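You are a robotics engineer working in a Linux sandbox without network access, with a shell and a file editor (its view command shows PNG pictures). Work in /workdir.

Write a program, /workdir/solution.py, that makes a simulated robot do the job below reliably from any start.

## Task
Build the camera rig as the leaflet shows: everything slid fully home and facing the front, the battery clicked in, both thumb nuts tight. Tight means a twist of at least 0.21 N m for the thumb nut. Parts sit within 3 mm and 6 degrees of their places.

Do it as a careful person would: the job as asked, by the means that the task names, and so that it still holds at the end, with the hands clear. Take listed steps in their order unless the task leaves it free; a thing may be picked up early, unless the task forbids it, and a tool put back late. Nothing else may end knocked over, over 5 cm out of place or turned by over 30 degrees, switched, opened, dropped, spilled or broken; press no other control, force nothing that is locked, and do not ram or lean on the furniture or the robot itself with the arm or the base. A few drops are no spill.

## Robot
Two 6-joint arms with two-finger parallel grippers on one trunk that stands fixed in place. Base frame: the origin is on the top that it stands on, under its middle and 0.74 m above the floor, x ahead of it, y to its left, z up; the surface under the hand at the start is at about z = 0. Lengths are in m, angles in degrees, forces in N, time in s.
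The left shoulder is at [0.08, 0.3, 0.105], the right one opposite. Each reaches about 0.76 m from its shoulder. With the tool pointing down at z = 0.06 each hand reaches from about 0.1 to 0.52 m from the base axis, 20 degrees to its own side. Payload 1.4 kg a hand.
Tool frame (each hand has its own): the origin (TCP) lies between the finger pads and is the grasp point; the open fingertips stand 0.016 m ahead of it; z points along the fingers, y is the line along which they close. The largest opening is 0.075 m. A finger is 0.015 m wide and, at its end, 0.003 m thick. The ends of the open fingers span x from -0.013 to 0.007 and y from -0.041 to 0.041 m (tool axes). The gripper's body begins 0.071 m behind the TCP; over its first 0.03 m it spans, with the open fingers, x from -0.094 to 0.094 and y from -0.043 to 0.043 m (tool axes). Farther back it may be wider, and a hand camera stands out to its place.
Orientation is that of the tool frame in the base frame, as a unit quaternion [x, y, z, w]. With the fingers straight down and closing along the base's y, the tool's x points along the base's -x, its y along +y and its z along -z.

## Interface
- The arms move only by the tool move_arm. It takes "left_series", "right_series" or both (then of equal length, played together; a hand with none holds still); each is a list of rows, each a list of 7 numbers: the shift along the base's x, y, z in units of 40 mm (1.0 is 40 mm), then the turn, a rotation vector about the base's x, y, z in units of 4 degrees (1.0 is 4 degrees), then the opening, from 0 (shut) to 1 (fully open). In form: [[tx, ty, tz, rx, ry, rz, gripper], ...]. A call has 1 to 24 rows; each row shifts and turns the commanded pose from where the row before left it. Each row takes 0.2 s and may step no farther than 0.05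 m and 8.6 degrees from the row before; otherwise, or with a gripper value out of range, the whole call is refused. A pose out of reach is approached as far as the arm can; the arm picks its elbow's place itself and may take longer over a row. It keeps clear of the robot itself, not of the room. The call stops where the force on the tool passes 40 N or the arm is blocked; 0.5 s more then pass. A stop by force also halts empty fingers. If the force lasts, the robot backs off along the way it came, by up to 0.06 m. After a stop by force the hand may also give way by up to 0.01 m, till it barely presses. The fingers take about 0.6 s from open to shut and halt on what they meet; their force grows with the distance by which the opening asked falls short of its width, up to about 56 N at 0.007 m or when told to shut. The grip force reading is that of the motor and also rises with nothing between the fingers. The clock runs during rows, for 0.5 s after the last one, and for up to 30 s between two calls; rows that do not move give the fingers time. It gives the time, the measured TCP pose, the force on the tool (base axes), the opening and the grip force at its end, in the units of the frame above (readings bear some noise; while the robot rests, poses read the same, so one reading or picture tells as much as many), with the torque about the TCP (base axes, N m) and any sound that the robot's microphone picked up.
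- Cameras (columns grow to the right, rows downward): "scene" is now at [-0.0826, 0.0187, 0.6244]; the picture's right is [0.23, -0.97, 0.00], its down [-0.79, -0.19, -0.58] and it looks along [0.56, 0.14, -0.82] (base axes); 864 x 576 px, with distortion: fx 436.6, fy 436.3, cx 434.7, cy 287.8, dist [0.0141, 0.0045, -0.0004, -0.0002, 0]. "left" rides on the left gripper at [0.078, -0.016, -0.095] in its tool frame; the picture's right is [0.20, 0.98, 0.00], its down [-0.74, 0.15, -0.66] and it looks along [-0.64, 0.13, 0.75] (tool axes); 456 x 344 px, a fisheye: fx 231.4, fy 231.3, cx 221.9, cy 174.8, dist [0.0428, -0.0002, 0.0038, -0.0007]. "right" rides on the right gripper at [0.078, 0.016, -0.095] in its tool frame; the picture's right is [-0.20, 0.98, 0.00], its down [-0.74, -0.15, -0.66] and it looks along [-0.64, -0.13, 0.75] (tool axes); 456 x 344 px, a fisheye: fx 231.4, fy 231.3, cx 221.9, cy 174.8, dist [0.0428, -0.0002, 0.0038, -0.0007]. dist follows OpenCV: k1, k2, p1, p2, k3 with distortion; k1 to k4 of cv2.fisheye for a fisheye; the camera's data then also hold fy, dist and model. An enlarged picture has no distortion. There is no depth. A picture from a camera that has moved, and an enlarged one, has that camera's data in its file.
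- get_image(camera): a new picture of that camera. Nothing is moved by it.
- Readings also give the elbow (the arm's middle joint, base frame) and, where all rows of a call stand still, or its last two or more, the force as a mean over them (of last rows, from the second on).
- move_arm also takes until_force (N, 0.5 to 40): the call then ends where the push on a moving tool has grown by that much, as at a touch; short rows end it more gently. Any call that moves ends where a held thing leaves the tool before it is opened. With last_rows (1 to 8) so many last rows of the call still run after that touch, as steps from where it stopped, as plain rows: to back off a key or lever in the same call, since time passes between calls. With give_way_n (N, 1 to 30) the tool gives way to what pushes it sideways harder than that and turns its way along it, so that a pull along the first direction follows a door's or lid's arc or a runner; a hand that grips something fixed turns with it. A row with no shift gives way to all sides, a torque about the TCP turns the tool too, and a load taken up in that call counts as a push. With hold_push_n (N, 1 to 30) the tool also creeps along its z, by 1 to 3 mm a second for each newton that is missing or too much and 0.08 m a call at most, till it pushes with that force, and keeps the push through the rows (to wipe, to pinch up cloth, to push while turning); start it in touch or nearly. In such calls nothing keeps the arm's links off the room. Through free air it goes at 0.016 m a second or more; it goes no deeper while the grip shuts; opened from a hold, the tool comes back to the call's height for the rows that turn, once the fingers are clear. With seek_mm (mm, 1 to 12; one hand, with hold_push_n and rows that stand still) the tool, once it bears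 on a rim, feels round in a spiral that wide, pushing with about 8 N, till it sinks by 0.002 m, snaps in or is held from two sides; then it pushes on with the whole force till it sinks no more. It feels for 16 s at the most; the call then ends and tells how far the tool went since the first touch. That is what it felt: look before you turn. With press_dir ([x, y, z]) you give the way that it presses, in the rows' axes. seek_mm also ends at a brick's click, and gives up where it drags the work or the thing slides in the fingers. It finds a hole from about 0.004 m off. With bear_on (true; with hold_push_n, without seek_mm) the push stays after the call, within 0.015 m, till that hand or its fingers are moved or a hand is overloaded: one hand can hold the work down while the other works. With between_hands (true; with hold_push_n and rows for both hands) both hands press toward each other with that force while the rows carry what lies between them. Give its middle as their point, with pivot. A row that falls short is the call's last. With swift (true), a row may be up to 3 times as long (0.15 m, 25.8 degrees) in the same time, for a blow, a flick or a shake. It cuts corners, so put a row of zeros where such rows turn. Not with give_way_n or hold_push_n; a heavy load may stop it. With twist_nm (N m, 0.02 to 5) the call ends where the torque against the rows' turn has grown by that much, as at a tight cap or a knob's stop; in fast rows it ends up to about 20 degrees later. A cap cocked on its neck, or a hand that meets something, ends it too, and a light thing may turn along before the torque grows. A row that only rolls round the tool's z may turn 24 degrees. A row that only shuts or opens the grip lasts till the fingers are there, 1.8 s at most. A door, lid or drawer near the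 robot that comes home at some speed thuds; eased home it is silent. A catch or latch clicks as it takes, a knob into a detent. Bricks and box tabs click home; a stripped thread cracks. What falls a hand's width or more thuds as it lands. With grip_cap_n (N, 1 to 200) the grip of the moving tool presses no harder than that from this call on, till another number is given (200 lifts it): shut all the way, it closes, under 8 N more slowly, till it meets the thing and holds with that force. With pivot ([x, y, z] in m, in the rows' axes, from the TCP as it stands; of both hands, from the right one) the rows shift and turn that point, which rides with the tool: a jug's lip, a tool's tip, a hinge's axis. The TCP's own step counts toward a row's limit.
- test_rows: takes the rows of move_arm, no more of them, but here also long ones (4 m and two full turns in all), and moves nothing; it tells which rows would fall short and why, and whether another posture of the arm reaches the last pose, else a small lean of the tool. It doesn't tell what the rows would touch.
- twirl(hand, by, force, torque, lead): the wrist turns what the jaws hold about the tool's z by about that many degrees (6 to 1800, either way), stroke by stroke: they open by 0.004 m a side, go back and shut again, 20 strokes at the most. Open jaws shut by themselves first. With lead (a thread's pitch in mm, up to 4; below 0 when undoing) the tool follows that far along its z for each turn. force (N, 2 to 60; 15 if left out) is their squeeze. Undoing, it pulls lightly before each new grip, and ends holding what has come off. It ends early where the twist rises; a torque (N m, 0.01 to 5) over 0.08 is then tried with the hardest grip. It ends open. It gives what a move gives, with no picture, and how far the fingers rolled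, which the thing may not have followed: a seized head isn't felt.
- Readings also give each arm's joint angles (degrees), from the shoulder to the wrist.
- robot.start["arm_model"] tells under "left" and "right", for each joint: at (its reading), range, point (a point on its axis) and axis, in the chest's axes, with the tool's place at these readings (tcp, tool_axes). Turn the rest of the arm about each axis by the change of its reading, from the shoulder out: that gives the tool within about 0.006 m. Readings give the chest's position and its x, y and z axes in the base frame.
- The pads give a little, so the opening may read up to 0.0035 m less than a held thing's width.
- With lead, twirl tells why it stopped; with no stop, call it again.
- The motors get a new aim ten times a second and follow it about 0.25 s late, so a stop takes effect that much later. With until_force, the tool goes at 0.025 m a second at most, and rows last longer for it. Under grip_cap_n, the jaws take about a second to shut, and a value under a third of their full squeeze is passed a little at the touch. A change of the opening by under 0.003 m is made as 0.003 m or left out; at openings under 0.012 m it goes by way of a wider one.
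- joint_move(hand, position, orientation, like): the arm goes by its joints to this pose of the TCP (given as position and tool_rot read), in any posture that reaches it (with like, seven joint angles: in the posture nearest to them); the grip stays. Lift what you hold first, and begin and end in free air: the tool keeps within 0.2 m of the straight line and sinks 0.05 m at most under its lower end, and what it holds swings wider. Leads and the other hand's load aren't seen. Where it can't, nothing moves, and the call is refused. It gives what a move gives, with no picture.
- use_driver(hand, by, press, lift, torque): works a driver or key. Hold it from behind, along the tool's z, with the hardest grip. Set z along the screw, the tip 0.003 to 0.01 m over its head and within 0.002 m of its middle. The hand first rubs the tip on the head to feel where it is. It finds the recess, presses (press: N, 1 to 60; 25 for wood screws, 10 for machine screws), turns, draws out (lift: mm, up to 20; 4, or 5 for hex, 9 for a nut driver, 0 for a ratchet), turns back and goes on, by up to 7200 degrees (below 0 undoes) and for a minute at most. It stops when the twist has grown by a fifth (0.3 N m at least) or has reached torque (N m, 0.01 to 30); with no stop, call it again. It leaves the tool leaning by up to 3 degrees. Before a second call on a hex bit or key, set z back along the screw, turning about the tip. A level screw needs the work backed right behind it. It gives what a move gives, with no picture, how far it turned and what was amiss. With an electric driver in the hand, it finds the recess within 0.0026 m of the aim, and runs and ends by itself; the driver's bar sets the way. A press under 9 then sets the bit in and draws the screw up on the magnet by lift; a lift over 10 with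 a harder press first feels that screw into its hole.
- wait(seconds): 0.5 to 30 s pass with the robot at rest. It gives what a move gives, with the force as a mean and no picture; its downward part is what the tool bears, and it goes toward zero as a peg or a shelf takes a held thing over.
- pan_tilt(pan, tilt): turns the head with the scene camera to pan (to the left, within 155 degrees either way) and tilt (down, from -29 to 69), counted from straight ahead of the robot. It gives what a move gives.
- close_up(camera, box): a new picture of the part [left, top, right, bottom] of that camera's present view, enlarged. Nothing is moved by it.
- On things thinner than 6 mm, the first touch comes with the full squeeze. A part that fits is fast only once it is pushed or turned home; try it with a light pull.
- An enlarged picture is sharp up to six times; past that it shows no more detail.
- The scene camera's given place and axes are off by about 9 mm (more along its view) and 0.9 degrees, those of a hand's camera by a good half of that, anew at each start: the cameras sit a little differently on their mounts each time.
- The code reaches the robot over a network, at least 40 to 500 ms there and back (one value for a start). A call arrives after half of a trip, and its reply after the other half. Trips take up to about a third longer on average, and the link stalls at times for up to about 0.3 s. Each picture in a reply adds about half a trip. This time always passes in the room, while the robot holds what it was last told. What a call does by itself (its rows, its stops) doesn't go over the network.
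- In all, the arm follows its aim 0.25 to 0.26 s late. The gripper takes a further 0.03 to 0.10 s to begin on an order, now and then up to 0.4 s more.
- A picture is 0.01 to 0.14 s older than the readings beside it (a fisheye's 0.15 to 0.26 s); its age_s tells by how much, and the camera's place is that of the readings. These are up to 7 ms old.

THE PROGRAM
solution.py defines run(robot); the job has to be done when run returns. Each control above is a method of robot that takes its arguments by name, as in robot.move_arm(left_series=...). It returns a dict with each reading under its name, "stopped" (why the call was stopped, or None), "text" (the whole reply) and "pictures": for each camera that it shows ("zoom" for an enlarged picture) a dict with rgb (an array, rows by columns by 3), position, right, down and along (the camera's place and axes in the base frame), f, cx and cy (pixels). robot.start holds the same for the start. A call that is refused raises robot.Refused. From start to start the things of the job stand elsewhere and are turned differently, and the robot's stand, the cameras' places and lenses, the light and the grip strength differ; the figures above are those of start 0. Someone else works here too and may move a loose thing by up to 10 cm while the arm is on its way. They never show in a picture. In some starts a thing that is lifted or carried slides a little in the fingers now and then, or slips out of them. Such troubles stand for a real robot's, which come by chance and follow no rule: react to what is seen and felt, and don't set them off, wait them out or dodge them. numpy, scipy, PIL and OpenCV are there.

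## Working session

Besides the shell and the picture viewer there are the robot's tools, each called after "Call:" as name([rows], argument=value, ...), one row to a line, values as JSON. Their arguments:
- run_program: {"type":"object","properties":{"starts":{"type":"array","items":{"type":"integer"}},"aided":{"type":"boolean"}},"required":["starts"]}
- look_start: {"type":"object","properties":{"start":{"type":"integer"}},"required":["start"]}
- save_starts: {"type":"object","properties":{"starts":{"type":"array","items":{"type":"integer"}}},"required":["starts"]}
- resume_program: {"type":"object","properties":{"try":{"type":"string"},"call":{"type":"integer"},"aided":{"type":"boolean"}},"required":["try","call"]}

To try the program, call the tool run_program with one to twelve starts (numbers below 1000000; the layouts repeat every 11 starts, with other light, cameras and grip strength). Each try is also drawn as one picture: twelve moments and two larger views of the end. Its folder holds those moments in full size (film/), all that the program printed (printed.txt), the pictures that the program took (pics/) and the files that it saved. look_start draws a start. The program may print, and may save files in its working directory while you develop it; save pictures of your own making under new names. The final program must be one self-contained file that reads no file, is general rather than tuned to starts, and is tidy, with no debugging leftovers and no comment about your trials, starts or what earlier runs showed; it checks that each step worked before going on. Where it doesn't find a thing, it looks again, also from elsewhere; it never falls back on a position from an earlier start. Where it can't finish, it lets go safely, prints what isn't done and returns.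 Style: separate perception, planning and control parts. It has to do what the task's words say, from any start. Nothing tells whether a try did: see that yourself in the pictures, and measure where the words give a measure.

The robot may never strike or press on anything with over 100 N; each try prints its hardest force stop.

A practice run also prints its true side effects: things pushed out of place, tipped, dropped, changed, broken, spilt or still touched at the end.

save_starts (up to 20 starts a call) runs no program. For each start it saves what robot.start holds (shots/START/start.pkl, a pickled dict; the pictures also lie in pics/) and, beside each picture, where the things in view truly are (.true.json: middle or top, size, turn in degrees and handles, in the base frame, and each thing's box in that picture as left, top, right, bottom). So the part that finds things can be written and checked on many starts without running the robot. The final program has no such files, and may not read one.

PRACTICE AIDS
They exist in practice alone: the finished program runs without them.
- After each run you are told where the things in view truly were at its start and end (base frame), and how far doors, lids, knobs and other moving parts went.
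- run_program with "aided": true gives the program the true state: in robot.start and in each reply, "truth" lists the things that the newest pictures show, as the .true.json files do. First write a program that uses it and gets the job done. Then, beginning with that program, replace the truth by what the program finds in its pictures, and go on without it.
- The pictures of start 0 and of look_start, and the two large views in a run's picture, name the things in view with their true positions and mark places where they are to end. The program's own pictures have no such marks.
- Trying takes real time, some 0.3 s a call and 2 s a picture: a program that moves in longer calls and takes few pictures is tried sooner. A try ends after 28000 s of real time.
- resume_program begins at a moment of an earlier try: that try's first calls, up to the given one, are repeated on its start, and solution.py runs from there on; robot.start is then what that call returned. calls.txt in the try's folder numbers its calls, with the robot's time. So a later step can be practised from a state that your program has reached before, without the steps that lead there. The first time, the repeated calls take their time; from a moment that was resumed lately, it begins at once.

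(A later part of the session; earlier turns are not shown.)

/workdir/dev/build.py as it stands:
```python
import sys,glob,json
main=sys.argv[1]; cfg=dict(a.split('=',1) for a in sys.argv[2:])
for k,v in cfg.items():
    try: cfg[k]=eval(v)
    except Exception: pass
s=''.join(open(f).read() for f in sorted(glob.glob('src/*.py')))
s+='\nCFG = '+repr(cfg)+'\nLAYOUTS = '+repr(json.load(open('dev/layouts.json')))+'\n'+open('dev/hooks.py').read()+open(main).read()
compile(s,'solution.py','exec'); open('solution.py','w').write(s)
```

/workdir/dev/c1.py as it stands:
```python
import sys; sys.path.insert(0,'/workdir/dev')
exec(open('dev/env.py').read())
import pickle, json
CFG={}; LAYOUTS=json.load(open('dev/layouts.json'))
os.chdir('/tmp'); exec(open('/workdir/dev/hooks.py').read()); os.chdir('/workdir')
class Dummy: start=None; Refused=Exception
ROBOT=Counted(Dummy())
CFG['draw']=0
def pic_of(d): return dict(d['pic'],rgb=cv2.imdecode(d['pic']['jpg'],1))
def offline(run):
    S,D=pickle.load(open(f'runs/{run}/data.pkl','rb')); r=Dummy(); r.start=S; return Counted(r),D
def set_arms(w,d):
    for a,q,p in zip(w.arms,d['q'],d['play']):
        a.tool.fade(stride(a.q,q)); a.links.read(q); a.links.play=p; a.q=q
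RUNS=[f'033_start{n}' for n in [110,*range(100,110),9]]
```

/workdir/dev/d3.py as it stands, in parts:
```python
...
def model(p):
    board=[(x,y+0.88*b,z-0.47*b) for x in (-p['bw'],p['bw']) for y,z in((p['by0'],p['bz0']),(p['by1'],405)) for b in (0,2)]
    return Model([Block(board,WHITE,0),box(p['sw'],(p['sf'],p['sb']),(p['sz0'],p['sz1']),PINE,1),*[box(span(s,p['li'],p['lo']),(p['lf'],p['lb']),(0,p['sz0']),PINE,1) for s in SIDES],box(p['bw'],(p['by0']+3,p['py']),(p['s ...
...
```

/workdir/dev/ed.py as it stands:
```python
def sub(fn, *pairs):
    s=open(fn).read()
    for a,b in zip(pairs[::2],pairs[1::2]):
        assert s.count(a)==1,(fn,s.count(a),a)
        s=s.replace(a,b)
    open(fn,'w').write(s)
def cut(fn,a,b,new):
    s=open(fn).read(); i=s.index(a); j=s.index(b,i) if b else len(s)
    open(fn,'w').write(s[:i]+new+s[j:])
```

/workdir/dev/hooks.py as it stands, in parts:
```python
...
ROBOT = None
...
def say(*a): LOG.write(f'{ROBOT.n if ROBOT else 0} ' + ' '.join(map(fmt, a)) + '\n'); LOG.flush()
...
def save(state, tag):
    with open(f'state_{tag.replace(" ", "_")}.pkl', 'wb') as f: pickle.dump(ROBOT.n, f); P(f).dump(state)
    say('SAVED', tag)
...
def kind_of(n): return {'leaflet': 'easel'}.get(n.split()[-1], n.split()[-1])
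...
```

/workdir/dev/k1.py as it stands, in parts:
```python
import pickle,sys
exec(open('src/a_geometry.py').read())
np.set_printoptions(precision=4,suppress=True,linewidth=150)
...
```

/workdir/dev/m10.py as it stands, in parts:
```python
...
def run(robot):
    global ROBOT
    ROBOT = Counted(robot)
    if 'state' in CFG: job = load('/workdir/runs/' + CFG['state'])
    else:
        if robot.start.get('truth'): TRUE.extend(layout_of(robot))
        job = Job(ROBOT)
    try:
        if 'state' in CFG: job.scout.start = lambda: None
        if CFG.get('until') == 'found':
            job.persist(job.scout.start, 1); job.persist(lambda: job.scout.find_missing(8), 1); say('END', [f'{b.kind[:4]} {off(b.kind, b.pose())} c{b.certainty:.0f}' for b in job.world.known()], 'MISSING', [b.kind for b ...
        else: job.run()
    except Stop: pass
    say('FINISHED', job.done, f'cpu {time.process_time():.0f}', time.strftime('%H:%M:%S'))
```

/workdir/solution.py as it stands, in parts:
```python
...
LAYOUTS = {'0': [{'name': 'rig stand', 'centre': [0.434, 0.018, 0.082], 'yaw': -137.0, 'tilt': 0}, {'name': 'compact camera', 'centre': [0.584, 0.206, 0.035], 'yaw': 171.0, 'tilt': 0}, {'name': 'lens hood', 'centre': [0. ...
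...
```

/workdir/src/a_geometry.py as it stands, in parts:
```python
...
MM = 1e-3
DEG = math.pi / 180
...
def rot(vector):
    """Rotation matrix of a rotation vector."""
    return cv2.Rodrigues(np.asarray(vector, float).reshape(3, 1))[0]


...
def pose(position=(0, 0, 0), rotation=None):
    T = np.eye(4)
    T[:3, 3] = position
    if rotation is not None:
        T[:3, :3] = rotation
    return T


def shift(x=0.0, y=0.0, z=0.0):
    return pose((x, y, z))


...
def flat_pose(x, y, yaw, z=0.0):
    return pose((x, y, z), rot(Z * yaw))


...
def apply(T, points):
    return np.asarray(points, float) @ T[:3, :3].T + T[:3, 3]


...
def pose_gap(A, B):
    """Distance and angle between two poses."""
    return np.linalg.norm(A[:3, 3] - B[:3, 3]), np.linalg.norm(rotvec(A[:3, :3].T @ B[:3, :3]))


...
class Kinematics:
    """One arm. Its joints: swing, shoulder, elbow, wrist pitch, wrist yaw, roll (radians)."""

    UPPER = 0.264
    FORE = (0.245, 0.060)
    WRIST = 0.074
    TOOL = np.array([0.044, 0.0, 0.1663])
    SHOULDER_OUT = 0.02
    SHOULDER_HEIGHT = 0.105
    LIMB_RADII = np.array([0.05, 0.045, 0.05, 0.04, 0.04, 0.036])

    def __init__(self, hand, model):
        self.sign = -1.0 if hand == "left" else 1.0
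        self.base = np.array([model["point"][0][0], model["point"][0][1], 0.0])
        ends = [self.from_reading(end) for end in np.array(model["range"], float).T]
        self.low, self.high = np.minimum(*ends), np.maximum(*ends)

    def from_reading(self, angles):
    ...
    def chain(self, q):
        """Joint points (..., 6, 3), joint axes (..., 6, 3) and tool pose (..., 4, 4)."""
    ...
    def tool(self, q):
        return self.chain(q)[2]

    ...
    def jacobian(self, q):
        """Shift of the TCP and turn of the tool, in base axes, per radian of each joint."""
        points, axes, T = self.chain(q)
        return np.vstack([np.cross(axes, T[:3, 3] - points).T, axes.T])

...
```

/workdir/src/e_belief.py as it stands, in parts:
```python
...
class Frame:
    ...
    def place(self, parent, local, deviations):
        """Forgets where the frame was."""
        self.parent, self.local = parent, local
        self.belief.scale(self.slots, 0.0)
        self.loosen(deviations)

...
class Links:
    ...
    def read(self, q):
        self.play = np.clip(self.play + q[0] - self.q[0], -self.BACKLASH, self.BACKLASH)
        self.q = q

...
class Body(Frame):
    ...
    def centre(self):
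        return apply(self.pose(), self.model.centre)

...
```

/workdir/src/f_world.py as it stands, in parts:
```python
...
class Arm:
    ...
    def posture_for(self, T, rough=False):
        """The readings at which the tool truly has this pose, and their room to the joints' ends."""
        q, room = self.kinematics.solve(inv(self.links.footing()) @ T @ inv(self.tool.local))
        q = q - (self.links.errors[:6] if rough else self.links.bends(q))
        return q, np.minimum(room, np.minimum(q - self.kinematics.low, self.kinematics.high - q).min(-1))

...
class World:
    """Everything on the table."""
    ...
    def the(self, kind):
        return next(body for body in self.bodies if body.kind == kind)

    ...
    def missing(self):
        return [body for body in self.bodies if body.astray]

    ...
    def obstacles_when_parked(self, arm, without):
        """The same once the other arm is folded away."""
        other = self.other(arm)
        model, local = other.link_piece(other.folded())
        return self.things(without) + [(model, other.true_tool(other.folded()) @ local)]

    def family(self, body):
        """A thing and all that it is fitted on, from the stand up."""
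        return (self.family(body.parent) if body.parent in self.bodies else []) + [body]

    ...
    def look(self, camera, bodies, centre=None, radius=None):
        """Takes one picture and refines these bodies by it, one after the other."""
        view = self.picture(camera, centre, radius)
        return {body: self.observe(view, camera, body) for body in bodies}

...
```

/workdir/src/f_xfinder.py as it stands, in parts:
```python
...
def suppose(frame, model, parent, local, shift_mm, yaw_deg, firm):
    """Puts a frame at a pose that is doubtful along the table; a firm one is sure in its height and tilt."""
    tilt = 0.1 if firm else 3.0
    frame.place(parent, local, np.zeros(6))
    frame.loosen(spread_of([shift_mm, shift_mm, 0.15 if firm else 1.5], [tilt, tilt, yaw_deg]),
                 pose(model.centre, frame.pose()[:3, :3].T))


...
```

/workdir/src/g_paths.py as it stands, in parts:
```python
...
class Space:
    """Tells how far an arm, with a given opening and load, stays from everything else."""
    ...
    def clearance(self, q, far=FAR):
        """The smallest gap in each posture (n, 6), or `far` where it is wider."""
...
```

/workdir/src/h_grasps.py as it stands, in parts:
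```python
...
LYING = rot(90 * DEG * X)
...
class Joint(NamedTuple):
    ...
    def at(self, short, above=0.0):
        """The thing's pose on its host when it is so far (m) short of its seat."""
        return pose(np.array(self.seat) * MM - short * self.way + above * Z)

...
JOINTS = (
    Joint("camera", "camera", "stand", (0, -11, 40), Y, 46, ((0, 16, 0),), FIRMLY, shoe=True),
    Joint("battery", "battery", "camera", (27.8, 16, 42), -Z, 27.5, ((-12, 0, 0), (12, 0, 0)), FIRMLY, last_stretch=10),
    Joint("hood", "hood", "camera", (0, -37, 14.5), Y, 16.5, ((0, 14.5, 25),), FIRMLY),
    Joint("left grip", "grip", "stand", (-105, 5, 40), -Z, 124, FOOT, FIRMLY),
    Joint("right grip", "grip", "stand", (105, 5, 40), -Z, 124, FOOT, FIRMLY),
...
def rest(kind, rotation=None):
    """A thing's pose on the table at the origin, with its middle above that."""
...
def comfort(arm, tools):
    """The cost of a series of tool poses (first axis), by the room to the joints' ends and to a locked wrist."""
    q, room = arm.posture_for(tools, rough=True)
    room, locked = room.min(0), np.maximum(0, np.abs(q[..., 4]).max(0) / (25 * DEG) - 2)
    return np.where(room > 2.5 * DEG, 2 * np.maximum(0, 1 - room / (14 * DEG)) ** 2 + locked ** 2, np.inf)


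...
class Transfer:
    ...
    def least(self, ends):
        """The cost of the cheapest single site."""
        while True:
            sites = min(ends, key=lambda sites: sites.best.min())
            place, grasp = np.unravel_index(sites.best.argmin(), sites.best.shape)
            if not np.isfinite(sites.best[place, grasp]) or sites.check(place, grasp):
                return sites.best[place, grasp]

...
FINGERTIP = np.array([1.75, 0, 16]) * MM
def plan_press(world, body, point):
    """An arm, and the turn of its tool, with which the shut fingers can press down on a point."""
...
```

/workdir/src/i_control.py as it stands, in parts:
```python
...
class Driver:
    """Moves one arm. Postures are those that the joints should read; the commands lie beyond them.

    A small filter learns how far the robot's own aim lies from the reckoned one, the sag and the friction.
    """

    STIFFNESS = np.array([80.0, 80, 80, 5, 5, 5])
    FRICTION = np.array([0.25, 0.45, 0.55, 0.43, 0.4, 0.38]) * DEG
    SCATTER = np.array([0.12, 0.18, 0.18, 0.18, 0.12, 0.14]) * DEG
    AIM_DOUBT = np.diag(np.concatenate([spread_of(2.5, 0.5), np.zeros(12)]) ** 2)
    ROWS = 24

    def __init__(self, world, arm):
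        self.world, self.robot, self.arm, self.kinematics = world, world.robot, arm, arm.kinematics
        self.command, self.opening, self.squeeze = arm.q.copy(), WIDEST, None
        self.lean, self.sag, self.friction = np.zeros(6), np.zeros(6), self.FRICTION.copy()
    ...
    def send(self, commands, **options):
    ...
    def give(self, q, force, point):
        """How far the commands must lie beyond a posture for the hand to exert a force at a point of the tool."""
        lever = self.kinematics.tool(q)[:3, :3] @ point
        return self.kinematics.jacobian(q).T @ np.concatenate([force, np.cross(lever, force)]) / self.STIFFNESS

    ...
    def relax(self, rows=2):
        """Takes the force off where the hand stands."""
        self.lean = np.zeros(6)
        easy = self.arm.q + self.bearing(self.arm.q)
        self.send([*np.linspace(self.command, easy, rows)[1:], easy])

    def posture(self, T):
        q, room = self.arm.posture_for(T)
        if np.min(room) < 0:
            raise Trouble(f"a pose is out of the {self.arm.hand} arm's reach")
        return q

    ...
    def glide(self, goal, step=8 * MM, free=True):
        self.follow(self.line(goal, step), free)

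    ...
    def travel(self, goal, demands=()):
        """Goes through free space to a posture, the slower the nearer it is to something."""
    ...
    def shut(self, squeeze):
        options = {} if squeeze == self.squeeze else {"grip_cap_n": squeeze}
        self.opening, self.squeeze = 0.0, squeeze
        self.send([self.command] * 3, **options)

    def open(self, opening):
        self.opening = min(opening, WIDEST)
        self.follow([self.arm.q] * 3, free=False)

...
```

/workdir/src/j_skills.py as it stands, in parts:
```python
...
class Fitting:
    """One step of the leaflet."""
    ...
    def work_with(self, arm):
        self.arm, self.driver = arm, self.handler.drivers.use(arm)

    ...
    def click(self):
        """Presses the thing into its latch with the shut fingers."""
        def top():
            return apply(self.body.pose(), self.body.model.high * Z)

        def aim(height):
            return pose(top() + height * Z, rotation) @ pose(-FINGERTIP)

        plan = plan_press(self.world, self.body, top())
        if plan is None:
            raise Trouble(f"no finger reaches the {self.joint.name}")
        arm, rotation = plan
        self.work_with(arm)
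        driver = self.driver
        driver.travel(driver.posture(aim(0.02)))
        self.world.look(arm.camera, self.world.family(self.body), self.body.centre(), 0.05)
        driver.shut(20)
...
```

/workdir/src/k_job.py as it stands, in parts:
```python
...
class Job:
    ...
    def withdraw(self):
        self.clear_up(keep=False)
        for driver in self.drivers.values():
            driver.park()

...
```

```bash
cd /workdir && cat src/h_grasps.py
```

```text
# =====================================================================================
# Planning: grasps, and the way from where a thing lies to where it belongs
# =====================================================================================

class Pinch(NamedTuple):
    """Two opposite spots of a thing (mm): their middle, their line and distance, and how far the tips pass them."""
    centre: tuple
    axis: np.ndarray
    width: float
    cost: float = 0.0
    over: float = 7.0

    def contact(self):
        """The middle of the pinch in the tool's axes."""
        return np.array([1.75 - 0.45 * self.over, 0, 16 - self.over]) * MM

    def opening(self):
        return min(WIDEST, (self.width + 24) * MM)

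    def tool(self, angle, side, skew=np.eye(3)):
        y = side * self.axis
        z = rot(self.axis * angle * DEG) @ unit(np.cross(self.axis, Z if abs(self.axis[2]) < 0.9 else X))
        return pose(np.array(self.centre) * MM, skew @ np.column_stack([np.cross(y, z), y, z])) @ pose(-self.contact())


class Grasp(NamedTuple):
    """The tool's pose in a thing's axes. A skewed grasp does not meet the thing's faces squarely."""
    tool: np.ndarray
    pinch: Pinch
    cost: float
    skewed: bool = False

    def pads(self):
        return self.tool @ pose(self.pinch.contact())

    def width(self):
        return self.pinch.width * MM

    def fills(self, opening):
        """Whether fingers that are shut to this opening have the thing between them."""
        return max(self.width() - 8 * MM, 0.3 * self.width()) < opening < self.width() + 5 * MM


def spins(axis, centre, count):
    centre = pose(np.array(centre) * MM)
    return np.array([centre @ turn(axis, 2 * math.pi * i / count) @ inv(centre) for i in range(count)])


def finger_points(opening, step=3 * MM):
    return np.vstack([finger.skin(step).reshape(-1, 3) + side * opening / 2 * Y for side, finger in zip(SIDES, FINGERS)])


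class Handling:
    """How one kind of thing is taken: its mass, its squeeze, its symmetries, and how it may be put down."""

    def __init__(self, kind, mass, squeeze, pinches, symmetries=np.eye(4)[None], rests=(np.eye(3),)):
        self.kind, self.model, self.mass, self.squeeze = kind, MODELS[kind], mass, squeeze
        self.pinches, self.symmetries, self.rests = pinches, symmetries, rests
        self.round = unit(rotvec(symmetries[1, :3, :3])) if len(symmetries) > 2 else np.zeros(3)
        self._square = None

    def clears(self, T, points, gap):
        points = apply(T, points)
        points = points[self.model.box_distance(points) < gap * MM]
        return not len(points) or self.model.distance(points).min() > gap * MM

    def admits(self, pinch):
        """A test whether only the pads touch the thing in a grasp, and nothing does on the way in."""
        closed, opened = finger_points((pinch.width + 3) * MM), finger_points(pinch.opening())
        opened = np.vstack([opened - back * Z for back in (0, 0.012, 0.025)])
        palms = np.vstack([palm.skin(14 * MM) for palm in PALMS.values()]).reshape(-1, 3)
        return lambda square, T: self.clears(square, closed, 0.7) and self.clears(T, opened, 2) and self.clears(T, palms, 6)

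    def square_grasps(self):
        if self._square is None:
            self._square = []
            for pinch in self.pinches:
                admits, step = self.admits(pinch), 5 if len(self.pinches) == 1 else 10
                tools = [pinch.tool(angle, side) for angle in range(0, 360, step) for side in SIDES]
                self._square += [Grasp(T, pinch, pinch.cost) for T in tools if admits(T, T)]
        return self._square

    def awkward_grasps(self, arms, T):
        """Skewed and in-between grasps that reach the thing at this pose."""
        found = []
        for pinch in self.pinches:
            admits, skews = self.admits(pinch), (0,) if self.round.any() else (0, -8, 8, -16, 16, -24, 24)
            choices = list(itertools.product(range(0, 360, 5), SIDES, skews))
            tools = np.array([pinch.tool(angle, side, rot(T[2, :3] * skew * DEG)) for angle, side, skew in choices])
            room = np.max([arm.posture_for(T @ self.symmetries[:, None] @ tools, True)[1].max(0) for arm in arms], axis=0)
            found += [Grasp(tool, pinch, pinch.cost + abs(skew) / 12, abs(skew) > 10)
                      for tool, (angle, side, skew), fits in zip(tools, choices, room > 2.5 * DEG)
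                      if fits and admits(pinch.tool(angle, side), tool)]
        return found


LYING = rot(90 * DEG * X)
HANDLINGS = {handling.kind: handling for handling in (
    Handling("camera", 0.23, 56, [Pinch((0, -15, 39.5), X, 44.2, over=5), Pinch((0, -32, 39.5), X, 40, 0.8, 4),
                                 *[Pinch((side * 38, 16, 60), Y, 40, 1.0, 5) for side in SIDES]]),
    Handling("battery", 0.03, 40, [Pinch((0, 0, 37.5), X, 34, over=3), Pinch((0, 0, 37), Y, 16, 0.5, 4),
                                   Pinch((0, 0, 21), X, 34, 0.3, 3)], spins(Z, (0, 0, 0), 2), (np.eye(3), LYING)),
    Handling("hood", 0.03, 40, [Pinch((0, 0, 25), X, 56), Pinch((0, 0, 38), X, 56, 0.4, 5), Pinch((0, 0, 12), X, 56, 0.4, 5),
                                Pinch((0, 0, 25), Z, 50, 0.2),
                                *[Pinch((side * 26, 0, 38), Y, 30, 1.0, 4) for side in SIDES]], spins(Y, (0, 0, 25), 2)),
    Handling("grip", 0.05, 56, [Pinch((0, 0, 48), X, 29, 0, 9), Pinch((0, 0, 65), X, 29, 0.1, 9),
                                Pinch((0, 0, 89), X, 29, 0.5, 6)], spins(Z, (0, 0, 0), 24)),
    Handling("bar", 0.15, 56, [Pinch((0, 11, 7.5), Y, 32, over=1.5),
                               *[Pinch((side * 45, -16, 7.5), X, 31, 0.3, 1.5) for side in SIDES]]),
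    Handling("nut", 0.03, 56, [Pinch((0, 0, 11), X, 28.4, over=4)], spins(Z, (0, 0, 0), 24)),
    Handling("light", 0.06, 56, [Pinch((0, 0, 45), X, 58, 0.2), Pinch((0, 0, 30), X, 58), Pinch((0, 4.3, 52), Y, 18.3, 1.0),
                                 *[Pinch((side * 25, 0, 48), Y, 27, 1.0, 3) for side in SIDES]]),
    Handling("microphone", 0.05, 56, [Pinch((0, 6.4, 34), X, 27, over=6), Pinch((0, -15, 34), X, 18.2, 0.4, 6),
                                      Pinch((0, 27, 34), X, 20.4, 0.6, 6), Pinch((0, -31, 34), X, 18.2, 0.8, 6)]),
    Handling("filter", 0.01, 30, [Pinch((0, 0, 54), X, 26, over=4), Pinch((0, 0, 53), Y, 4.2, 0.2, 3),
                                  *[Pinch((0, side * 0.9, 27), X, 50, 0.5, 1) for side in SIDES]],
             spins(Z, (0, 0, 0), 2), ()),
    Handling("windshield", 0.005, 3, [Pinch((0, -10, 15.5), X, 31.4, over=7)], spins(Y, (0, 0, 15.5), 24)))}


class Joint(NamedTuple):
    """Where a thing belongs on its host (mm), the way that it goes in, and how far from there it first meets it.

    Its tips have to find the host, it takes the forces (N), and the last stretch needs a latch pressed or a thread turned.
    """
    name: str
    kind: str
    host: str
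    seat: tuple
    way: np.ndarray
    travel: float
    tips: tuple
    forces: tuple
    shoe: bool = False
    last_stretch: float = 0.0

    def at(self, short, above=0.0):
        """The thing's pose on its host when it is so far (m) short of its seat."""
        return pose(np.array(self.seat) * MM - short * self.way + above * Z)

    def entry(self, gap):
        travel = self.travel * MM
        return self.at(travel, gap) if self.shoe else self.at(travel + gap)

    def symmetry_toward(self, T):
        """The symmetry that turns a thing with this pose on its host the nearest to its seat."""
        symmetries = HANDLINGS[self.kind].symmetries
        return symmetries[np.trace(T @ symmetries, axis1=1, axis2=2).argmax()]


FOOT = ((0, 0, 0),)
LIGHTLY, FIRMLY = (2.5, 3.5, 4), (3, 6, 9)
JOINTS = (
    Joint("camera", "camera", "stand", (0, -11, 40), Y, 46, ((0, 16, 0),), FIRMLY, shoe=True),
    Joint("battery", "battery", "camera", (27.8, 16, 42), -Z, 27.5, ((-12, 0, 0), (12, 0, 0)), FIRMLY, last_stretch=10),
    Joint("hood", "hood", "camera", (0, -37, 14.5), Y, 16.5, ((0, 14.5, 25),), FIRMLY),
    Joint("left grip", "grip", "stand", (-105, 5, 40), -Z, 124, FOOT, FIRMLY),
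    Joint("right grip", "grip", "stand", (105, 5, 40), -Z, 124, FOOT, FIRMLY),
    Joint("top bar", "bar", "stand", (0, -6, 135), -Z, 29, ((-105, 11, 0), (105, 11, 0)), FIRMLY),
    Joint("left nut", "nut", "stand", (-105, 5, 147), -Z, 17, FOOT, LIGHTLY, last_stretch=7),
    Joint("right nut", "nut", "stand", (105, 5, 147), -Z, 17, FOOT, LIGHTLY, last_stretch=7),
    Joint("light", "light", "bar", (-45, 10.1, 12), Y, 25, ((0, 1.7, 0),), LIGHTLY, shoe=True),
    Joint("microphone", "microphone", "bar", (45, 6.0, 12), Y, 25, ((0, 5.8, 0),), LIGHTLY, shoe=True),
    Joint("filter", "filter", "light", (0, -7.2, 20.3), -Z, 39, ((-18, 0, 0), (18, 0, 0)), LIGHTLY),
    Joint("windshield", "windshield", "microphone", (0, -28, 18.5), Y, 40, ((0, 26, 15.5),), LIGHTLY))


def rest(kind, rotation=None):
    """A thing's pose on the table at the origin, with its middle above that."""
    model, T = MODELS[kind], pose(rotation=rotation)
    corners = apply(T, model.corners)
    lowest = min([apply(T, block.corners)[:, 2].min() for block in model.blocks]
                 + [apply(T, [drum.start, drum.end])[:, 2].min() - drum.radius * np.linalg.norm(np.cross(T[2, :3], drum.axis))
                    for drum in model.drums])
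    return shift(*(-(corners.min(0) + corners.max(0))[:2] / 2), -lowest) @ T


def lift_of(arm, kind, T):
    """The shift that takes a thing off the table: far out it also comes nearer, beside an arm's mount it leaves that."""
    for mount in MOUNTS:
        if mount.box_distance(apply(T, MODELS[kind].corners)).min() < 0.01:
            return 0.025 * Z + 0.03 * unit((T[:3, 3] - mount.centre) * [1, 1, 0])
    out = (T[:3, 3] - arm.kinematics.base) * [1, 1, 0]
    far = 0.0 if kind == "filter" else np.clip((np.linalg.norm(out) - 0.5) / 0.1, 0, 1)
    return (0.03 - 0.015 * far) * Z - 0.02 * far * unit(out)


def comfort(arm, tools):
    """The cost of a series of tool poses (first axis), by the room to the joints' ends and to a locked wrist."""
    q, room = arm.posture_for(tools, rough=True)
    room, locked = room.min(0), np.maximum(0, np.abs(q[..., 4]).max(0) / (25 * DEG) - 2)
    return np.where(room > 2.5 * DEG, 2 * np.maximum(0, 1 - room / (14 * DEG)) ** 2 + locked ** 2, np.inf)


def crowding(gap):
    return 2 * max(0.0, 1 - gap / (10 * MM)) ** 2 if gap > 1.5 * MM else np.inf


class Sites:
    """The costs of some grasps of a thing, for one arm, at some places. Room is checked only on demand."""

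    def __init__(self, transfer, arm, paths, way=None):
        """The thing passes the poses of a path and is let go or taken at the last; without a way it is on the table."""
        self.transfer, self.arm, self.paths = transfer, arm, paths
        self.obstacles = transfer.world.obstacles_when_parked(arm, transfer.ignored)
        variants = transfer.variants
        self.costs = np.full((len(paths),) + variants.shape[:2], np.inf, np.float32)
        self.checked = np.zeros(self.costs.shape, bool)
        outline = np.vstack([finger_points(0.04, 0.02), PALMS[arm.hand].corners])
        upright, above = None, None
        for i, path in enumerate(paths):
            if upright is None or not np.allclose(upright, path[-1, 2]):
                upright, tools = path[-1, 2], path[-1] @ variants
                above = np.nonzero((tools[..., 2, :3] @ outline.T).min(-1) + tools[..., 2, 3] > 0)
            tools = path[[0, -1], None] @ variants[above]
            aside = np.arccos(np.clip(tools[-1, :, :3, 2] @ (-Z if way is None else way), -1, 1))
            self.costs[i][above] = comfort(arm, tools) + transfer.base[above[0]] + aside ** 2 * (0.6 if way is None else 1.0)
        if way is not None:
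            self.costs[:, [grasp.skewed for grasp in transfer.grasps]] = np.inf
        self.best = self.costs.min(2)

    def check(self, place, grasp):
        """Makes the cost of the cheapest variant a true one; tells whether it already was."""
        index = place, grasp, self.costs[place, grasp].argmin()
        if self.checked[index]:
            return True
        width, tools = self.transfer.grasps[grasp].width(), self.paths[place] @ self.transfer.variants[index[1:]]
        backing = np.array([tools[-1] @ shift(z=-back) for back in (0, 0.015, 0.03)])
        gap = FAR
        for poses, opening in ((backing, min(width + 12 * MM, WIDEST)), (tools, width)):
            q, room = self.arm.posture_for(poses)
            if gap < MM or room.min() < DEG:
                gap = 0.0
            else:
                gap = min(gap, Space(self.arm, self.obstacles, self.transfer.world.wall, opening).clearance(q, 12 * MM).min())
        self.costs[index] += crowding(gap)
        self.checked[index], self.best[place, grasp] = True, self.costs[place, grasp].min()
        return False

    def symmetry(self, place, grasp):
        return self.transfer.handling.symmetries[self.costs[place, grasp].argmin()]

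    def hold(self, place, grasp):
        return Hold(self.arm, self.transfer.grasps[grasp], self.symmetry(place, grasp))

    def sound(self, count):
        """Up to so many grasps, spread over all costs, that truly fit at the first place."""
        found = np.flatnonzero(np.isfinite(self.best[0]))
        found = found[np.argsort(self.best[0, found])][::len(found) // (8 * count) + 1]
        for grasp in found:
            while np.isfinite(self.best[0, grasp]) and not self.check(0, grasp):
                pass
        return sorted(found[np.isfinite(self.best[0, found])], key=lambda grasp: self.best[0, grasp])[:count]


class Hold(NamedTuple):
    """An arm's grasp on one of a thing's symmetries."""
    arm: Arm
    grasp: Grasp
    symmetry: np.ndarray

    def tool(self):
        return self.symmetry @ self.grasp.tool


class Leg(NamedTuple):
    """One carry. The thing is picked and brought to a goal, where the other hand may take it, or else to its seat."""
    body: Body
    cost: float
    pick: Hold
    goal: np.ndarray = None
    taker: Hold = None
    seat_symmetry: np.ndarray = None


class Transfer:
    """Finds the cheapest way to carry a thing: put down and taken anew up to twice, or passed from hand to hand."""

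    REGRASP, PASS = 2.0, 4.0

    def __init__(self, world, body, grasps=None, awkward=False, ignored=(), shunned=None):
        self.world, self.body, self.handling, self.ignored = world, body, HANDLINGS[body.kind], [body, *ignored]
        self.grasps = grasps or self.handling.square_grasps()
        if awkward:
            self.grasps = self.grasps + self.handling.awkward_grasps(world.arms, body.pose())
        self.random = np.random.default_rng(world.setbacks)
        self.base = np.array([grasp.cost for grasp in self.grasps])
        self.base += min(body.setbacks, 3) * 0.4 * self.random.uniform(size=len(self.grasps))
        self.variants = self.handling.symmetries[None] @ np.array([grasp.tool for grasp in self.grasps])[:, None]
        self.picks, self.stages, self.shunned = self.on_table([body.pose()]), [], shunned

    def on_table(self, poses):
        return [Sites(self, arm, np.array([[pose(lift_of(arm, self.body.kind, T)) @ T, T] for T in poses]))
                for arm in self.world.arms]

    def at_seat(self, joint, host):
        shorts = np.linspace(joint.travel, joint.last_stretch, 2 + int(joint.travel / 25)) * MM
        path = host.pose() @ np.array([joint.entry(0.01)] + [joint.at(short) for short in shorts])
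        return [Sites(self, arm, path[None], host.pose()[:3, :3] @ joint.way) for arm in self.world.arms]

    def free_spots(self):
        """Some places among the things where there is room to put one down."""
        world = self.world
        known = ConvexHull(world.on_table).equations
        grid = np.array([(x, y, 0.02) for x in np.arange(-0.2, 0.7, 0.025) for y in np.arange(-0.8, 0.8, 0.025)])
        grid = grid[(grid[:, :2] @ known[:, :2].T + known[:, 2]).max(1) < 0.02]
        gaps = [other.model.box_distance(apply(inv(other.pose()), grid)) for other in world.bodies if other is not self.body]
        gaps.append(np.linalg.norm(grid, axis=1) - 0.06)
        if self.shunned is not None:
            gaps.append(np.linalg.norm(grid - self.shunned, axis=1) - 0.15)
        gaps = np.min(gaps, axis=0) - self.body.model.radius
        reaches = np.array([np.linalg.norm(grid - arm.kinematics.base, axis=1) for arm in world.arms])
        spots = []
        for stretch in (*np.abs(reaches - 0.32), np.abs(reaches.max(0) - 0.3)):
            worth = np.where((gaps > 0.012) & (reaches.min(0) > 0.17), np.minimum(gaps, 0.07) - 0.4 * stretch, -np.inf)
            for _ in range(3):
                if np.isfinite(worth.max()):
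                    spots.append(grid[worth.argmax()])
                    worth[np.linalg.norm(grid - spots[-1], axis=1) < 0.08] = -np.inf
        return np.unique(np.array(spots).reshape(-1, 3), axis=0)

    def add_stages(self):
        poses = []
        for rotation in self.handling.rests:
            T = rest(self.body.kind, rotation)
            yaws = range(0, 1 if abs(T[2, :3] @ self.handling.round) > 0.9 else 360, 15)
            poses += [flat_pose(x, y, yaw * DEG) @ T for x, y, _ in self.free_spots() for yaw in yaws]
        self.stages = self.on_table(poses) if poses else []

    def cheapest(self, ends, stops):
        """The cost and the sites of the best chain by the costs as they stand."""
        onward, resting = [np.array([sites.best.min(0) for sites in ends])], []
        middle = np.array([sites.best for sites in self.stages]) if stops else None
        for _ in range(stops):
            resting.append(middle + onward[-1][:, None])
            onward.append((middle + resting[-1].min((0, 2))[:, None]).min(1) + self.REGRASP)
        totals = np.array([sites.best[0] for sites in self.picks]) + np.array(onward)
        count, arm, grasp = np.unravel_index(totals.argmin(), totals.shape)
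        chain = [(self.picks[arm], 0, grasp)]
        for costs in resting[:count][::-1]:
            place = (middle[arm, :, grasp] + costs.min((0, 2))).argmin()
            chain.append((self.stages[arm], place, grasp))
            arm, grasp = np.unravel_index(costs[:, place].argmin(), costs[:, place].shape)
            chain.append((self.stages[arm], place, grasp))
        return totals.min(), chain + [(ends[arm], ends[arm].best[:, grasp].argmin(), grasp)]

    def search(self, ends, stops):
        for _ in range(1500):
            cost, chain = self.cheapest(ends, stops)
            if not np.isfinite(cost):
                break
            if all([sites.check(place, grasp) for sites, place, grasp in chain]):
                (pick, _, grasp), (sites, place, _) = chain[:2]
                leg = Leg(self.body, cost, pick.hold(0, grasp))
                if sites in self.stages:
                    return leg._replace(goal=sites.paths[place, -1] @ sites.symmetry(place, grasp))
                return leg._replace(seat_symmetry=sites.symmetry(place, grasp))
        return None

    def least(self, ends):
        """The cost of the cheapest single site."""
        while True:
            sites = min(ends, key=lambda sites: sites.best.min())
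            place, grasp = np.unravel_index(sites.best.argmin(), sites.best.shape)
            if not np.isfinite(sites.best[place, grasp]) or sites.check(place, grasp):
                return sites.best[place, grasp]

    def from_hand_to_hand(self, seats):
        options = []
        for pick, seat in zip(self.picks, seats[::-1]):
            symmetries = self.handling.symmetries[::len(self.handling.symmetries) // 8 + 1]
            options += [(pick.best[0, first] + seat.best[0, second] + self.PASS, pick.hold(0, first),
                         Hold(seat.arm, self.grasps[second], symmetry), seat.symmetry(0, second))
                        for first, second, symmetry in itertools.product(pick.sound(80), seat.sound(25), symmetries)]
        for cost, giver, taker, seat_symmetry in sorted(options, key=lambda option: option[0]):
            goal = meeting_place(self.world, self.body, giver, taker, self.random) if hands_agree(giver, taker) else None
            if goal is not None:
                return Leg(self.body, cost, giver, goal, taker, seat_symmetry)
        return None

    def to_seat(self, joint, host):
        seats = self.at_seat(joint, host)
        leg, bound = self.search(seats, 0), self.least(self.picks) + self.least(seats)
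        if np.isfinite(bound) and (leg is None or leg.cost > bound + self.REGRASP + 0.5):
            self.add_stages()
            leg = self.search(seats, 2 if self.stages else 0)
        if np.isfinite(bound) and leg is None:
            leg = self.from_hand_to_hand(seats)
        return leg

    def aside(self):
        self.add_stages()
        return self.search(self.stages, 0) if self.stages else None


PASSING_ROOM = 8 * MM


def hands_agree(giver, taker):
    """Whether one hand can come up to a thing and the other leave it without meeting."""
    between_tools = inv(giver.grasp.tool) @ taker.tool()
    if between_tools[2, 2] > 0.5:
        return False
    for holder, comer, T in ((giver, taker, between_tools), (taker, giver, inv(between_tools))):
        opening = min(comer.grasp.width() + PASSING_ROOM, WIDEST)
        points = np.vstack([finger_points(opening, 5 * MM), PALMS[comer.arm.hand].skin(14 * MM).reshape(-1, 3)])
        for back, gap in ((0, 3.5 * MM), (0.025, 8 * MM), (0.05, 0.018)):
            for model, local in holder.arm.hand_pieces(holder.grasp.width()):
                if distance_field(model, local)(apply(T, points - back * Z), gap).min() < gap:
                    return False
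    return True


def meeting_place(world, body, giver, taker, random):
    """A pose in free air at which both hands can hold a thing."""
    places = np.tile(np.eye(4), (5000, 1, 1))
    places[:, :3, :3] = Rotation.from_quat(random.normal(size=(len(places), 4))).as_matrix()
    places[:, :3, 3] = random.uniform((0.15, -0.2, 0.15), (0.45, 0.2, 0.4), (len(places), 3))
    backing = np.array([shift(z=-back) for back in (0, 0.05)])[:, None]
    tools = [places @ giver.grasp.tool @ backing, places @ taker.tool() @ backing]
    costs = comfort(giver.arm, tools[0]) + comfort(taker.arm, tools[1]) + places[:, 2, 3]
    for i in np.argsort(costs)[:min(25, (costs < 1.5).sum())]:
        postures = [hold.arm.posture_for(poses[:, i])[0] for hold, poses in zip((giver, taker), tools)]
        gaps = []
        for hold, q, other, other_q in zip((giver, taker), postures, (taker, giver), postures[::-1]):
            model, local = other.arm.link_piece(other_q[0])
            obstacles = world.things([body]) + [(model, other.arm.true_tool(other_q[0]) @ local)]
            gaps.append(Space(hold.arm, obstacles, world.wall, WIDEST).clearance(q).min())
        if min(gaps) > 0.035:
            return places[i]
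    return None


def plan_leg(world, body, joint, host):
    """The next carry toward fitting a thing; it may be that of another thing which is in the way."""
    tight = 3.0
    transfer = Transfer(world, body)
    if transfer.least(transfer.picks) > tight:
        transfer = Transfer(world, body, awkward=True)
    cost = transfer.least(transfer.picks)
    if cost > tight:
        others = [other for other in world.loose() if other is not body]
        for other in sorted(others, key=lambda other: np.linalg.norm(other.centre() - body.centre()))[:3]:
            freed = Transfer(world, body, awkward=True, ignored=[other])
            if freed.least(freed.picks) + 1 < cost:
                leg = Transfer(world, other, awkward=True, shunned=body.centre()).aside()
                if leg is not None:
                    return leg
    return transfer.to_seat(joint, host)


def plan_regrasp(world, body, joint, host):
    """A hold on a thing that is on its host but not yet home."""
    transfer = Transfer(world, body)
    seats = transfer.at_seat(joint, host)
    if not np.isfinite(transfer.least(seats)):
        return None
    sites = min(seats, key=lambda sites: sites.best.min())
    return sites.hold(0, sites.best[0].argmin())


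def plan_set_down(world, arm):
    """A pose on the table to which an arm can bring its load as it holds it now."""
    body = arm.load
    transfer = Transfer(world, body, [body.grasp._replace(tool=inv(body.local))])
    if body.kind == "filter":
        transfer.stages = transfer.on_table([world.the("holder").pose() @ IN_HOLDER])
    else:
        transfer.add_stages()
    sites = [sites for sites in transfer.stages if sites.arm is arm]
    if not sites or not np.isfinite(transfer.least(sites)):
        return None
    place = sites[0].best[:, 0].argmin()
    return sites[0].paths[place, -1] @ sites[0].symmetry(place, 0)


FINGERTIP = np.array([1.75, 0, 16]) * MM


def plan_press(world, body, point):
    """An arm, and the turn of its tool, with which the shut fingers can press down on a point."""
    choices = [(lean, rot(rot(Z * toward * DEG) @ Y * lean * DEG) @ rot(Z * roll * DEG) @ rot(math.pi * Y))
               for lean in range(0, 50, 10) for toward in range(0, 360 if lean else 1, 30) for roll in range(0, 360, 20)]
    tools = np.array([pose(point, rotation) @ pose(-FINGERTIP) for _, rotation in choices])
    paths = np.array([shift(z=-0.012) @ tools, shift(z=0.02) @ tools])
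    options = []
    for arm in world.arms:
        q = arm.posture_for(paths[0])[0]
        costs = comfort(arm, paths) + np.array([(lean / 25) ** 2 for lean, _ in choices]) + 3 * np.abs(q[:, 4])
        space = Space(arm, world.obstacles_when_parked(arm, [body]), world.wall, 0.0)
        order = np.argsort(costs)[:np.isfinite(costs).sum()]
        free = (i for i in order if space.clearance(q[i:i + 1], 0.01)[0] > 6 * MM)
        options += [(costs[i], arm, tools[i, :3, :3]) for i in itertools.islice(free, 1)]
    return min(options, key=lambda option: option[0])[1:] if options else None


STROKE_OPENING = 0.046


def plan_stroke(world, nut, axis):
    """An arm, a grasp, and the falling angles about an axis of the longest good stroke round a nut."""
    angles = -np.arange(0, 720, 6) * DEG
    turns = np.array([axis @ turn(Z, angle) for angle in angles[:60]])
    options = []
    for arm in world.arms:
        space = Space(arm, world.obstacles_when_parked(arm, [nut]), world.wall, STROKE_OPENING)
        for grasp in HANDLINGS["nut"].square_grasps():
            lean = math.acos(np.clip(-grasp.tool[2, 2], -1, 1)) / DEG
            if lean > 70 or grasp.tool[0, 1] < 0:
                continue
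            q, room = arm.posture_for(np.array([turns, shift(z=-8 * MM) @ turns]) @ grasp.tool)
            fits = (room.min(0) > 6 * DEG) & (np.abs(q[0, :, 4]) < 65 * DEG)
            if fits.any():
                fits[fits] = space.clearance(q[1, fits], 0.01) > 2 * MM
            runs, count = ndimage.label(np.tile(fits, 2))
            run = max((np.flatnonzero(runs == i + 1) for i in range(count)), key=len, default=[])
            run = run[max(0, len(run) - 26) // 2:][:26]
            if len(run) > 4:
                options.append((6 * len(run) - 1.5 * lean, arm, grasp, angles[run]))
    return max(options, key=lambda option: option[0])[1:] if options else None
```

```bash
cd /workdir && python3 - <<'EOF'
exec(open('/workdir/dev/c1.py').read())
import re
r,D=offline(RUNS[0]); w=World(r); k=w.arms[0].kinematics
for run in ('110','100','102'):
  for l in open(f'runs/037_start{run}/log.txt'):
    if 'SEND' in l:
        a,b,c=[np.array(eval(x))*DEG for x in re.findall(r'\[[-\d., ]+\]',l)[:3]]
        print(run,l.split()[0],*[f'{pose_gap(k.tool(x),k.tool(c))[0]*1e3:.0f}mm {pose_gap(k.tool(x),k.tool(c))[1]/DEG:.0f}deg' for x in (a,b)], (k.jacobian(c).T@[0,0,-1,0,0,0]).round(3))
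EOF
grep -n "text: heard" -B3 runs/037_start105/log.txt | cut -c1-150; sed -n 172,184p runs/037_start105/calls.txt;  sed -n 200,210p runs/037_start100/calls.txt; sed -n 236,245p runs/037_start102/calls.txt
```

```text
110 172 10mm 2deg 194mm 50deg [0.   0.44 0.35 0.1  0.03 0.02]
110 184 85mm 3deg 113mm 4deg [ 0.    0.34  0.21 -0.04  0.01 -0.01]
110 193 11mm 2deg 207mm 53deg [0.   0.46 0.36 0.11 0.03 0.02]
110 202 11mm 3deg 192mm 49deg [0.   0.44 0.35 0.1  0.03 0.02]
100 209 132mm 34deg 153mm 40deg [ 0.    0.41  0.29  0.04 -0.02 -0.01]
100 220 132mm 34deg 150mm 39deg [ 0.    0.41  0.29  0.04 -0.02 -0.01]
100 231 112mm 28deg 133mm 33deg [ 0.    0.41  0.28  0.03 -0.01 -0.01]
100 242 127mm 32deg 148mm 37deg [ 0.    0.41  0.29  0.04 -0.02 -0.01]
102 205 5mm 2deg 160mm 41deg [0.   0.44 0.32 0.07 0.04 0.01]
102 234 7mm 4deg 161mm 41deg [0.   0.44 0.33 0.08 0.03 0.01]
102 244 143mm 36deg 159mm 41deg [0.   0.44 0.31 0.06 0.03 0.01]
102 255 164mm 42deg 188mm 49deg [0.   0.44 0.31 0.06 0.03 0.01]
210-174      see l stand 1.12 447mm [-1.0 -0.1 -1.1 -0.6 0.3 0.1] 
211-174      see l camera 1.13 1270mm [0.9 -0.7 1.5 0.5 0.2 -0.0] 
212-174      see l battery 1.16 270mm [0.3 -0.2 -0.1 -0.3 -1.0 0.3] 
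213:180    text: heard: snap
172 374.6 s move_arm
173 379.8 s move_arm
174 380.1 s close_up
175 384.0 s move_arm
176 385.8 s move_arm
177 387.4 s move_arm
178 390.2 s move_arm
179 391.6 s move_arm
180 393.0 s move_arm
181 395.6 s move_arm
182 397.9 s move_arm
183 399.5 s move_arm
184 399.8 s close_up
200 418.9 s move_arm
201 424.7 s move_arm
202 430.1 s move_arm
203 430.4 s close_up
204 434.5 s move_arm
205 436.4 s move_arm
206 437.9 s move_arm
207 440.7 s move_arm
208 442.2 s move_arm
209 443.7 s move_arm
210 444.9 s move_arm
236 568.8 s move_arm
237 571.1 s move_arm
238 573.8 s move_arm
239 574.1 s close_up
240 576.5 s move_arm
241 578.1 s move_arm
242 580.0 s move_arm
243 582.9 s move_arm
244 584.4 s move_arm
245 585.7 s move_arm
```

```bash
cd /workdir && cat > /tmp/e.py <<'EOF'
exec(open('dev/ed.py').read())
cut('src/h_grasps.py','def plan_press(','STROKE_OPENING = ','''def plan_press(world, body, point, force):
    """An arm, and the turn of its tool, with which the shut fingers can press down on a point while the arm yields the least."""
    turns = [rot(rot(Z * toward * DEG) @ Y * lean * DEG) @ rot(Z * roll * DEG) @ rot(math.pi * Y)
             for lean in range(0, 55, 5) for toward in range(0, 360 if lean else 1, 15) for roll in range(0, 360, 15)]
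    tools = np.array([pose(point, rotation) @ pose(-FINGERTIP) for rotation in turns])
    paths = np.array([shift(z=-0.012) @ tools, shift(z=0.02) @ tools])
    options = []
    for arm in world.arms:
        q = arm.posture_for(paths[0])[0]
        joints, axes, _ = arm.kinematics.chain(q)
        levers = np.cross(axes, point - joints)[..., 2]
        gives = -force * levers / Kinematics.STIFFNESS
        excess = np.maximum(0, np.maximum(q + gives - arm.kinematics.high, arm.kinematics.low - q - gives) + DEG).max(1)
        costs = 0.3 * comfort(arm, paths) - (levers * gives).sum(1) / 0.03 + np.abs(gives[:, 3:]).sum(1) / (15 * DEG) + excess / (2 * DEG)
        space = Space(arm, world.obstacles_when_parked(arm, [body]), world.wall, 0.0)
        order = np.argsort(costs)[:np.isfinite(costs).sum()]
        free = (i for i in order if space.clearance(q[i:i + 1], 0.01)[0] > 6 * MM)
        options += [(costs[i], arm, tools[i, :3, :3]) for i in itertools.islice(free, 1)]
    return min(options, key=lambda option: option[0])[1:] if options else None


''')
sub('src/i_control.py','''    STIFFNESS = np.array([80.0, 80, 80, 5, 5, 5])
''','','/ self.STIFFNESS','/ Kinematics.STIFFNESS')
sub('src/a_geometry.py','''    LIMB_RADII = ''','''    STIFFNESS = np.array([80.0, 80, 80, 5, 5, 5])
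    LIMB_RADII = ''')
sub('src/j_skills.py','plan_press(self.world, self.body, top())','plan_press(self.world, self.body, top(), 40)')
EOF
python3 /tmp/e.py; grep -n STIFF src/*.py dev/hooks.py | cut -c1-100; cat > dev/t3.py <<'EOF'
exec(open('/workdir/dev/c1.py').read())
r,D=offline(RUNS[0])
import time
for k,lay in LAYOUTS.items():
    w=World(r)
    for t in lay:
        n = kind_of(t['name']); T = flat_pose(*t['centre'][:2], t['yaw'] * DEG, .005 if n == 'filter' else 0)
        b = next(b for b in w.missing() if b.kind == n); suppose(b, b.model, None, T @ rest(n, LYING) if t['tilt'] else T, 1.5, 1, True); b.astray=False
    for j in JOINTS[:2]:
        b=w.the(j.kind); b.place(w.the(j.host), j.at(j.last_stretch*MM), np.zeros(6))
    top=apply(b.pose(), b.model.high*Z); t0=time.time()
    arm,R=plan_press(w,b,top,40); q=arm.posture_for(pose(top,R)@pose(-FINGERTIP))[0]
    g=Driver(w,arm).give(q,-36*Z,FINGERTIP)
    print(k,arm.hand,top.round(2),'lean',round(np.arccos(-R[2,2])/DEG),(q/DEG).round(),(g/DEG).round(),round(pose_gap(*arm.kinematics.tool(np.array([q,q+g])))[0]*1e3),f'{time.time()-t0:.1f}s')
EOF
python3 dev/t3.py
```

```text
src/a_geometry.py:105:    STIFFNESS = np.array([80.0, 80, 80, 5, 5, 5])
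src/h_grasps.py:493:        gives = -force * levers / Kinematics.STIFFNESS
src/i_control.py:61:        return self.kinematics.jacobian(q).T @ np.concatenate([force, np.cross(l
0 right [ 0.42 -0.    0.14] lean 20 [39. 36. 50. 73.  2. -5.] [ 0. 11.  7. 20. -1. -0.] 142 0.3s
1 left [0.44 0.08 0.13] lean 15 [-30.  36.  50.  78.  -0.  -0.] [ 0. 11.  7. 10.  1.  0.] 113 0.3s
2 left [0.47 0.15 0.14] lean 15 [-21.  35.  52.  78.   1.  -6.] [ 0. 11.  7. 10.  0.  0.] 112 0.3s
3 left [0.44 0.03 0.14] lean 20 [-36.  38.  48.  74.   2.  -6.] [ 0. 12.  7. 20. -0.  0.] 143 0.3s
4 left [0.42 0.18 0.14] lean 10 [-19.  24.  68.  77.   0.  -4.] [0. 9. 6. 0. 1. 0.] 84 0.3s
5 left [0.43 0.27 0.13] lean 10 [-4. 24. 69. 77.  1. -4.] [0. 9. 6. 0. 0. 0.] 83 0.3s
6 left [0.39 0.14 0.14] lean 10 [-26.  22.  71.  77.  -1.   3.] [0. 9. 6. 0. 0. 0.] 82 0.3s
7 left [0.52 0.09 0.14] lean 40 [-14.  46.  41.  71. -35.   9.] [ 0. 12.  7. 19. 37.  9.] 201 0.3s
8 right [ 0.47 -0.2   0.14] lean 15 [14. 31. 58. 76. -4. 14.] [ 0. 10.  7. 10.  0. -0.] 109 0.3s
9 left [0.38 0.07 0.14] lean 10 [-38.  29.  61.  80.  -2.  22.] [ 0. 10.  6.  2. -5. -1.] 92 0.3s
10 left [0.42 0.03 0.14] lean 20 [-37.  32.  57.  70.   2.  -7.] [ 0. 11.  8. 19. -0.  0.] 140 0.3s
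```

```bash
cd /workdir && cat >> dev/hooks.py <<'EOF'
JOB = []
def presave(cls, name):
    f = getattr(cls, name)
    def g(s, *a):
        if JOB: save(JOB[0], f'{name}{ROBOT.n}')
        return f(s, *a)
    setattr(cls, name, g)
presave(Fitting, 'click'); presave(Fitting, 'tighten')
EOF
python3 - <<'EOF'
exec(open('/workdir/dev/ed.py').read())
sub('/workdir/dev/m10.py',"    try:\n        if 'state'","    JOB.append(job)\n    try:\n        if 'state'")
EOF
cat dev/m10.py > dev/x1.py; cat >> dev/x1.py <<'EOF'
def click(self):
    def top(): return apply(self.body.pose(), self.body.model.high * Z)
    def aim(height): return pose(top() + height * Z, rotation) @ pose(-FINGERTIP)
    arm, rotation = plan_press(self.world, self.body, top(), 40)
    self.work_with(arm); driver = self.driver
    driver.travel(driver.posture(aim(0.02)))
    self.world.look(arm.camera, self.world.family(self.body), self.body.centre(), 0.05)
    driver.shut(20)
    def test(name, forces, mask=1):
        driver.glide(aim(5 * MM), 5 * MM, free=False)
        driver.glide(aim(-MM - sunk[0]), 2 * MM, free=False)
        q0 = arm.q; z0 = arm.tool.pose()[2, 3]
        try:
            for fs in forces:
                driver.send([q0 + mask * driver.give(q0, -f * Z, FINGERTIP) for f in fs])
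                say(name, fs[-1], 'ok', driver.force, ((driver.command - arm.q) / DEG).round(1).tolist(), (arm.tool.pose()[2, 3] - z0) / MM, pose_gap(*arm.kinematics.tool(np.array([arm.q, driver.command])))[0] / MM)
            driver.relax(5)
        except Trouble as t:
            say(name, 'STOP', ROBOT.last['text'][:400].replace('\n', ' | '))
        if 'snap' in driver.heard: sunk[0] = 0.01
        driver.withdraw(0.015 * Z)
    sunk = [0]
    test('steps', [[5, 10, 15, 20]] + [[f] * 3 for f in range(23, 60, 3)])
    test('ramp', [list(np.linspace(0, 60, 21)[1:])])
    test('fast', [list(np.linspace(0, 60, 11)[1:])])
    raise Stop
Fitting.click = click; presave(Fitting, 'click')
EOF
python3 dev/build.py dev/x1.py state=037_start110/state_camera.pkl; grep SAVED runs/037*/log.txt
```

```text
runs/037_start100/log.txt:82 SAVED start
runs/037_start100/log.txt:131 SAVED camera
runs/037_start102/log.txt:86 SAVED start
runs/037_start102/log.txt:140 SAVED camera
runs/037_start105/log.txt:67 SAVED start
runs/037_start105/log.txt:122 SAVED camera
runs/037_start105/log.txt:185 SAVED battery
runs/037_start105/log.txt:258 SAVED hood
runs/037_start105/log.txt:293 SAVED left grip
runs/037_start105/log.txt:372 SAVED right grip
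runs/037_start105/log.txt:410 SAVED top bar
runs/037_start110/log.txt:54 SAVED start
runs/037_start110/log.txt:128 SAVED camera
```

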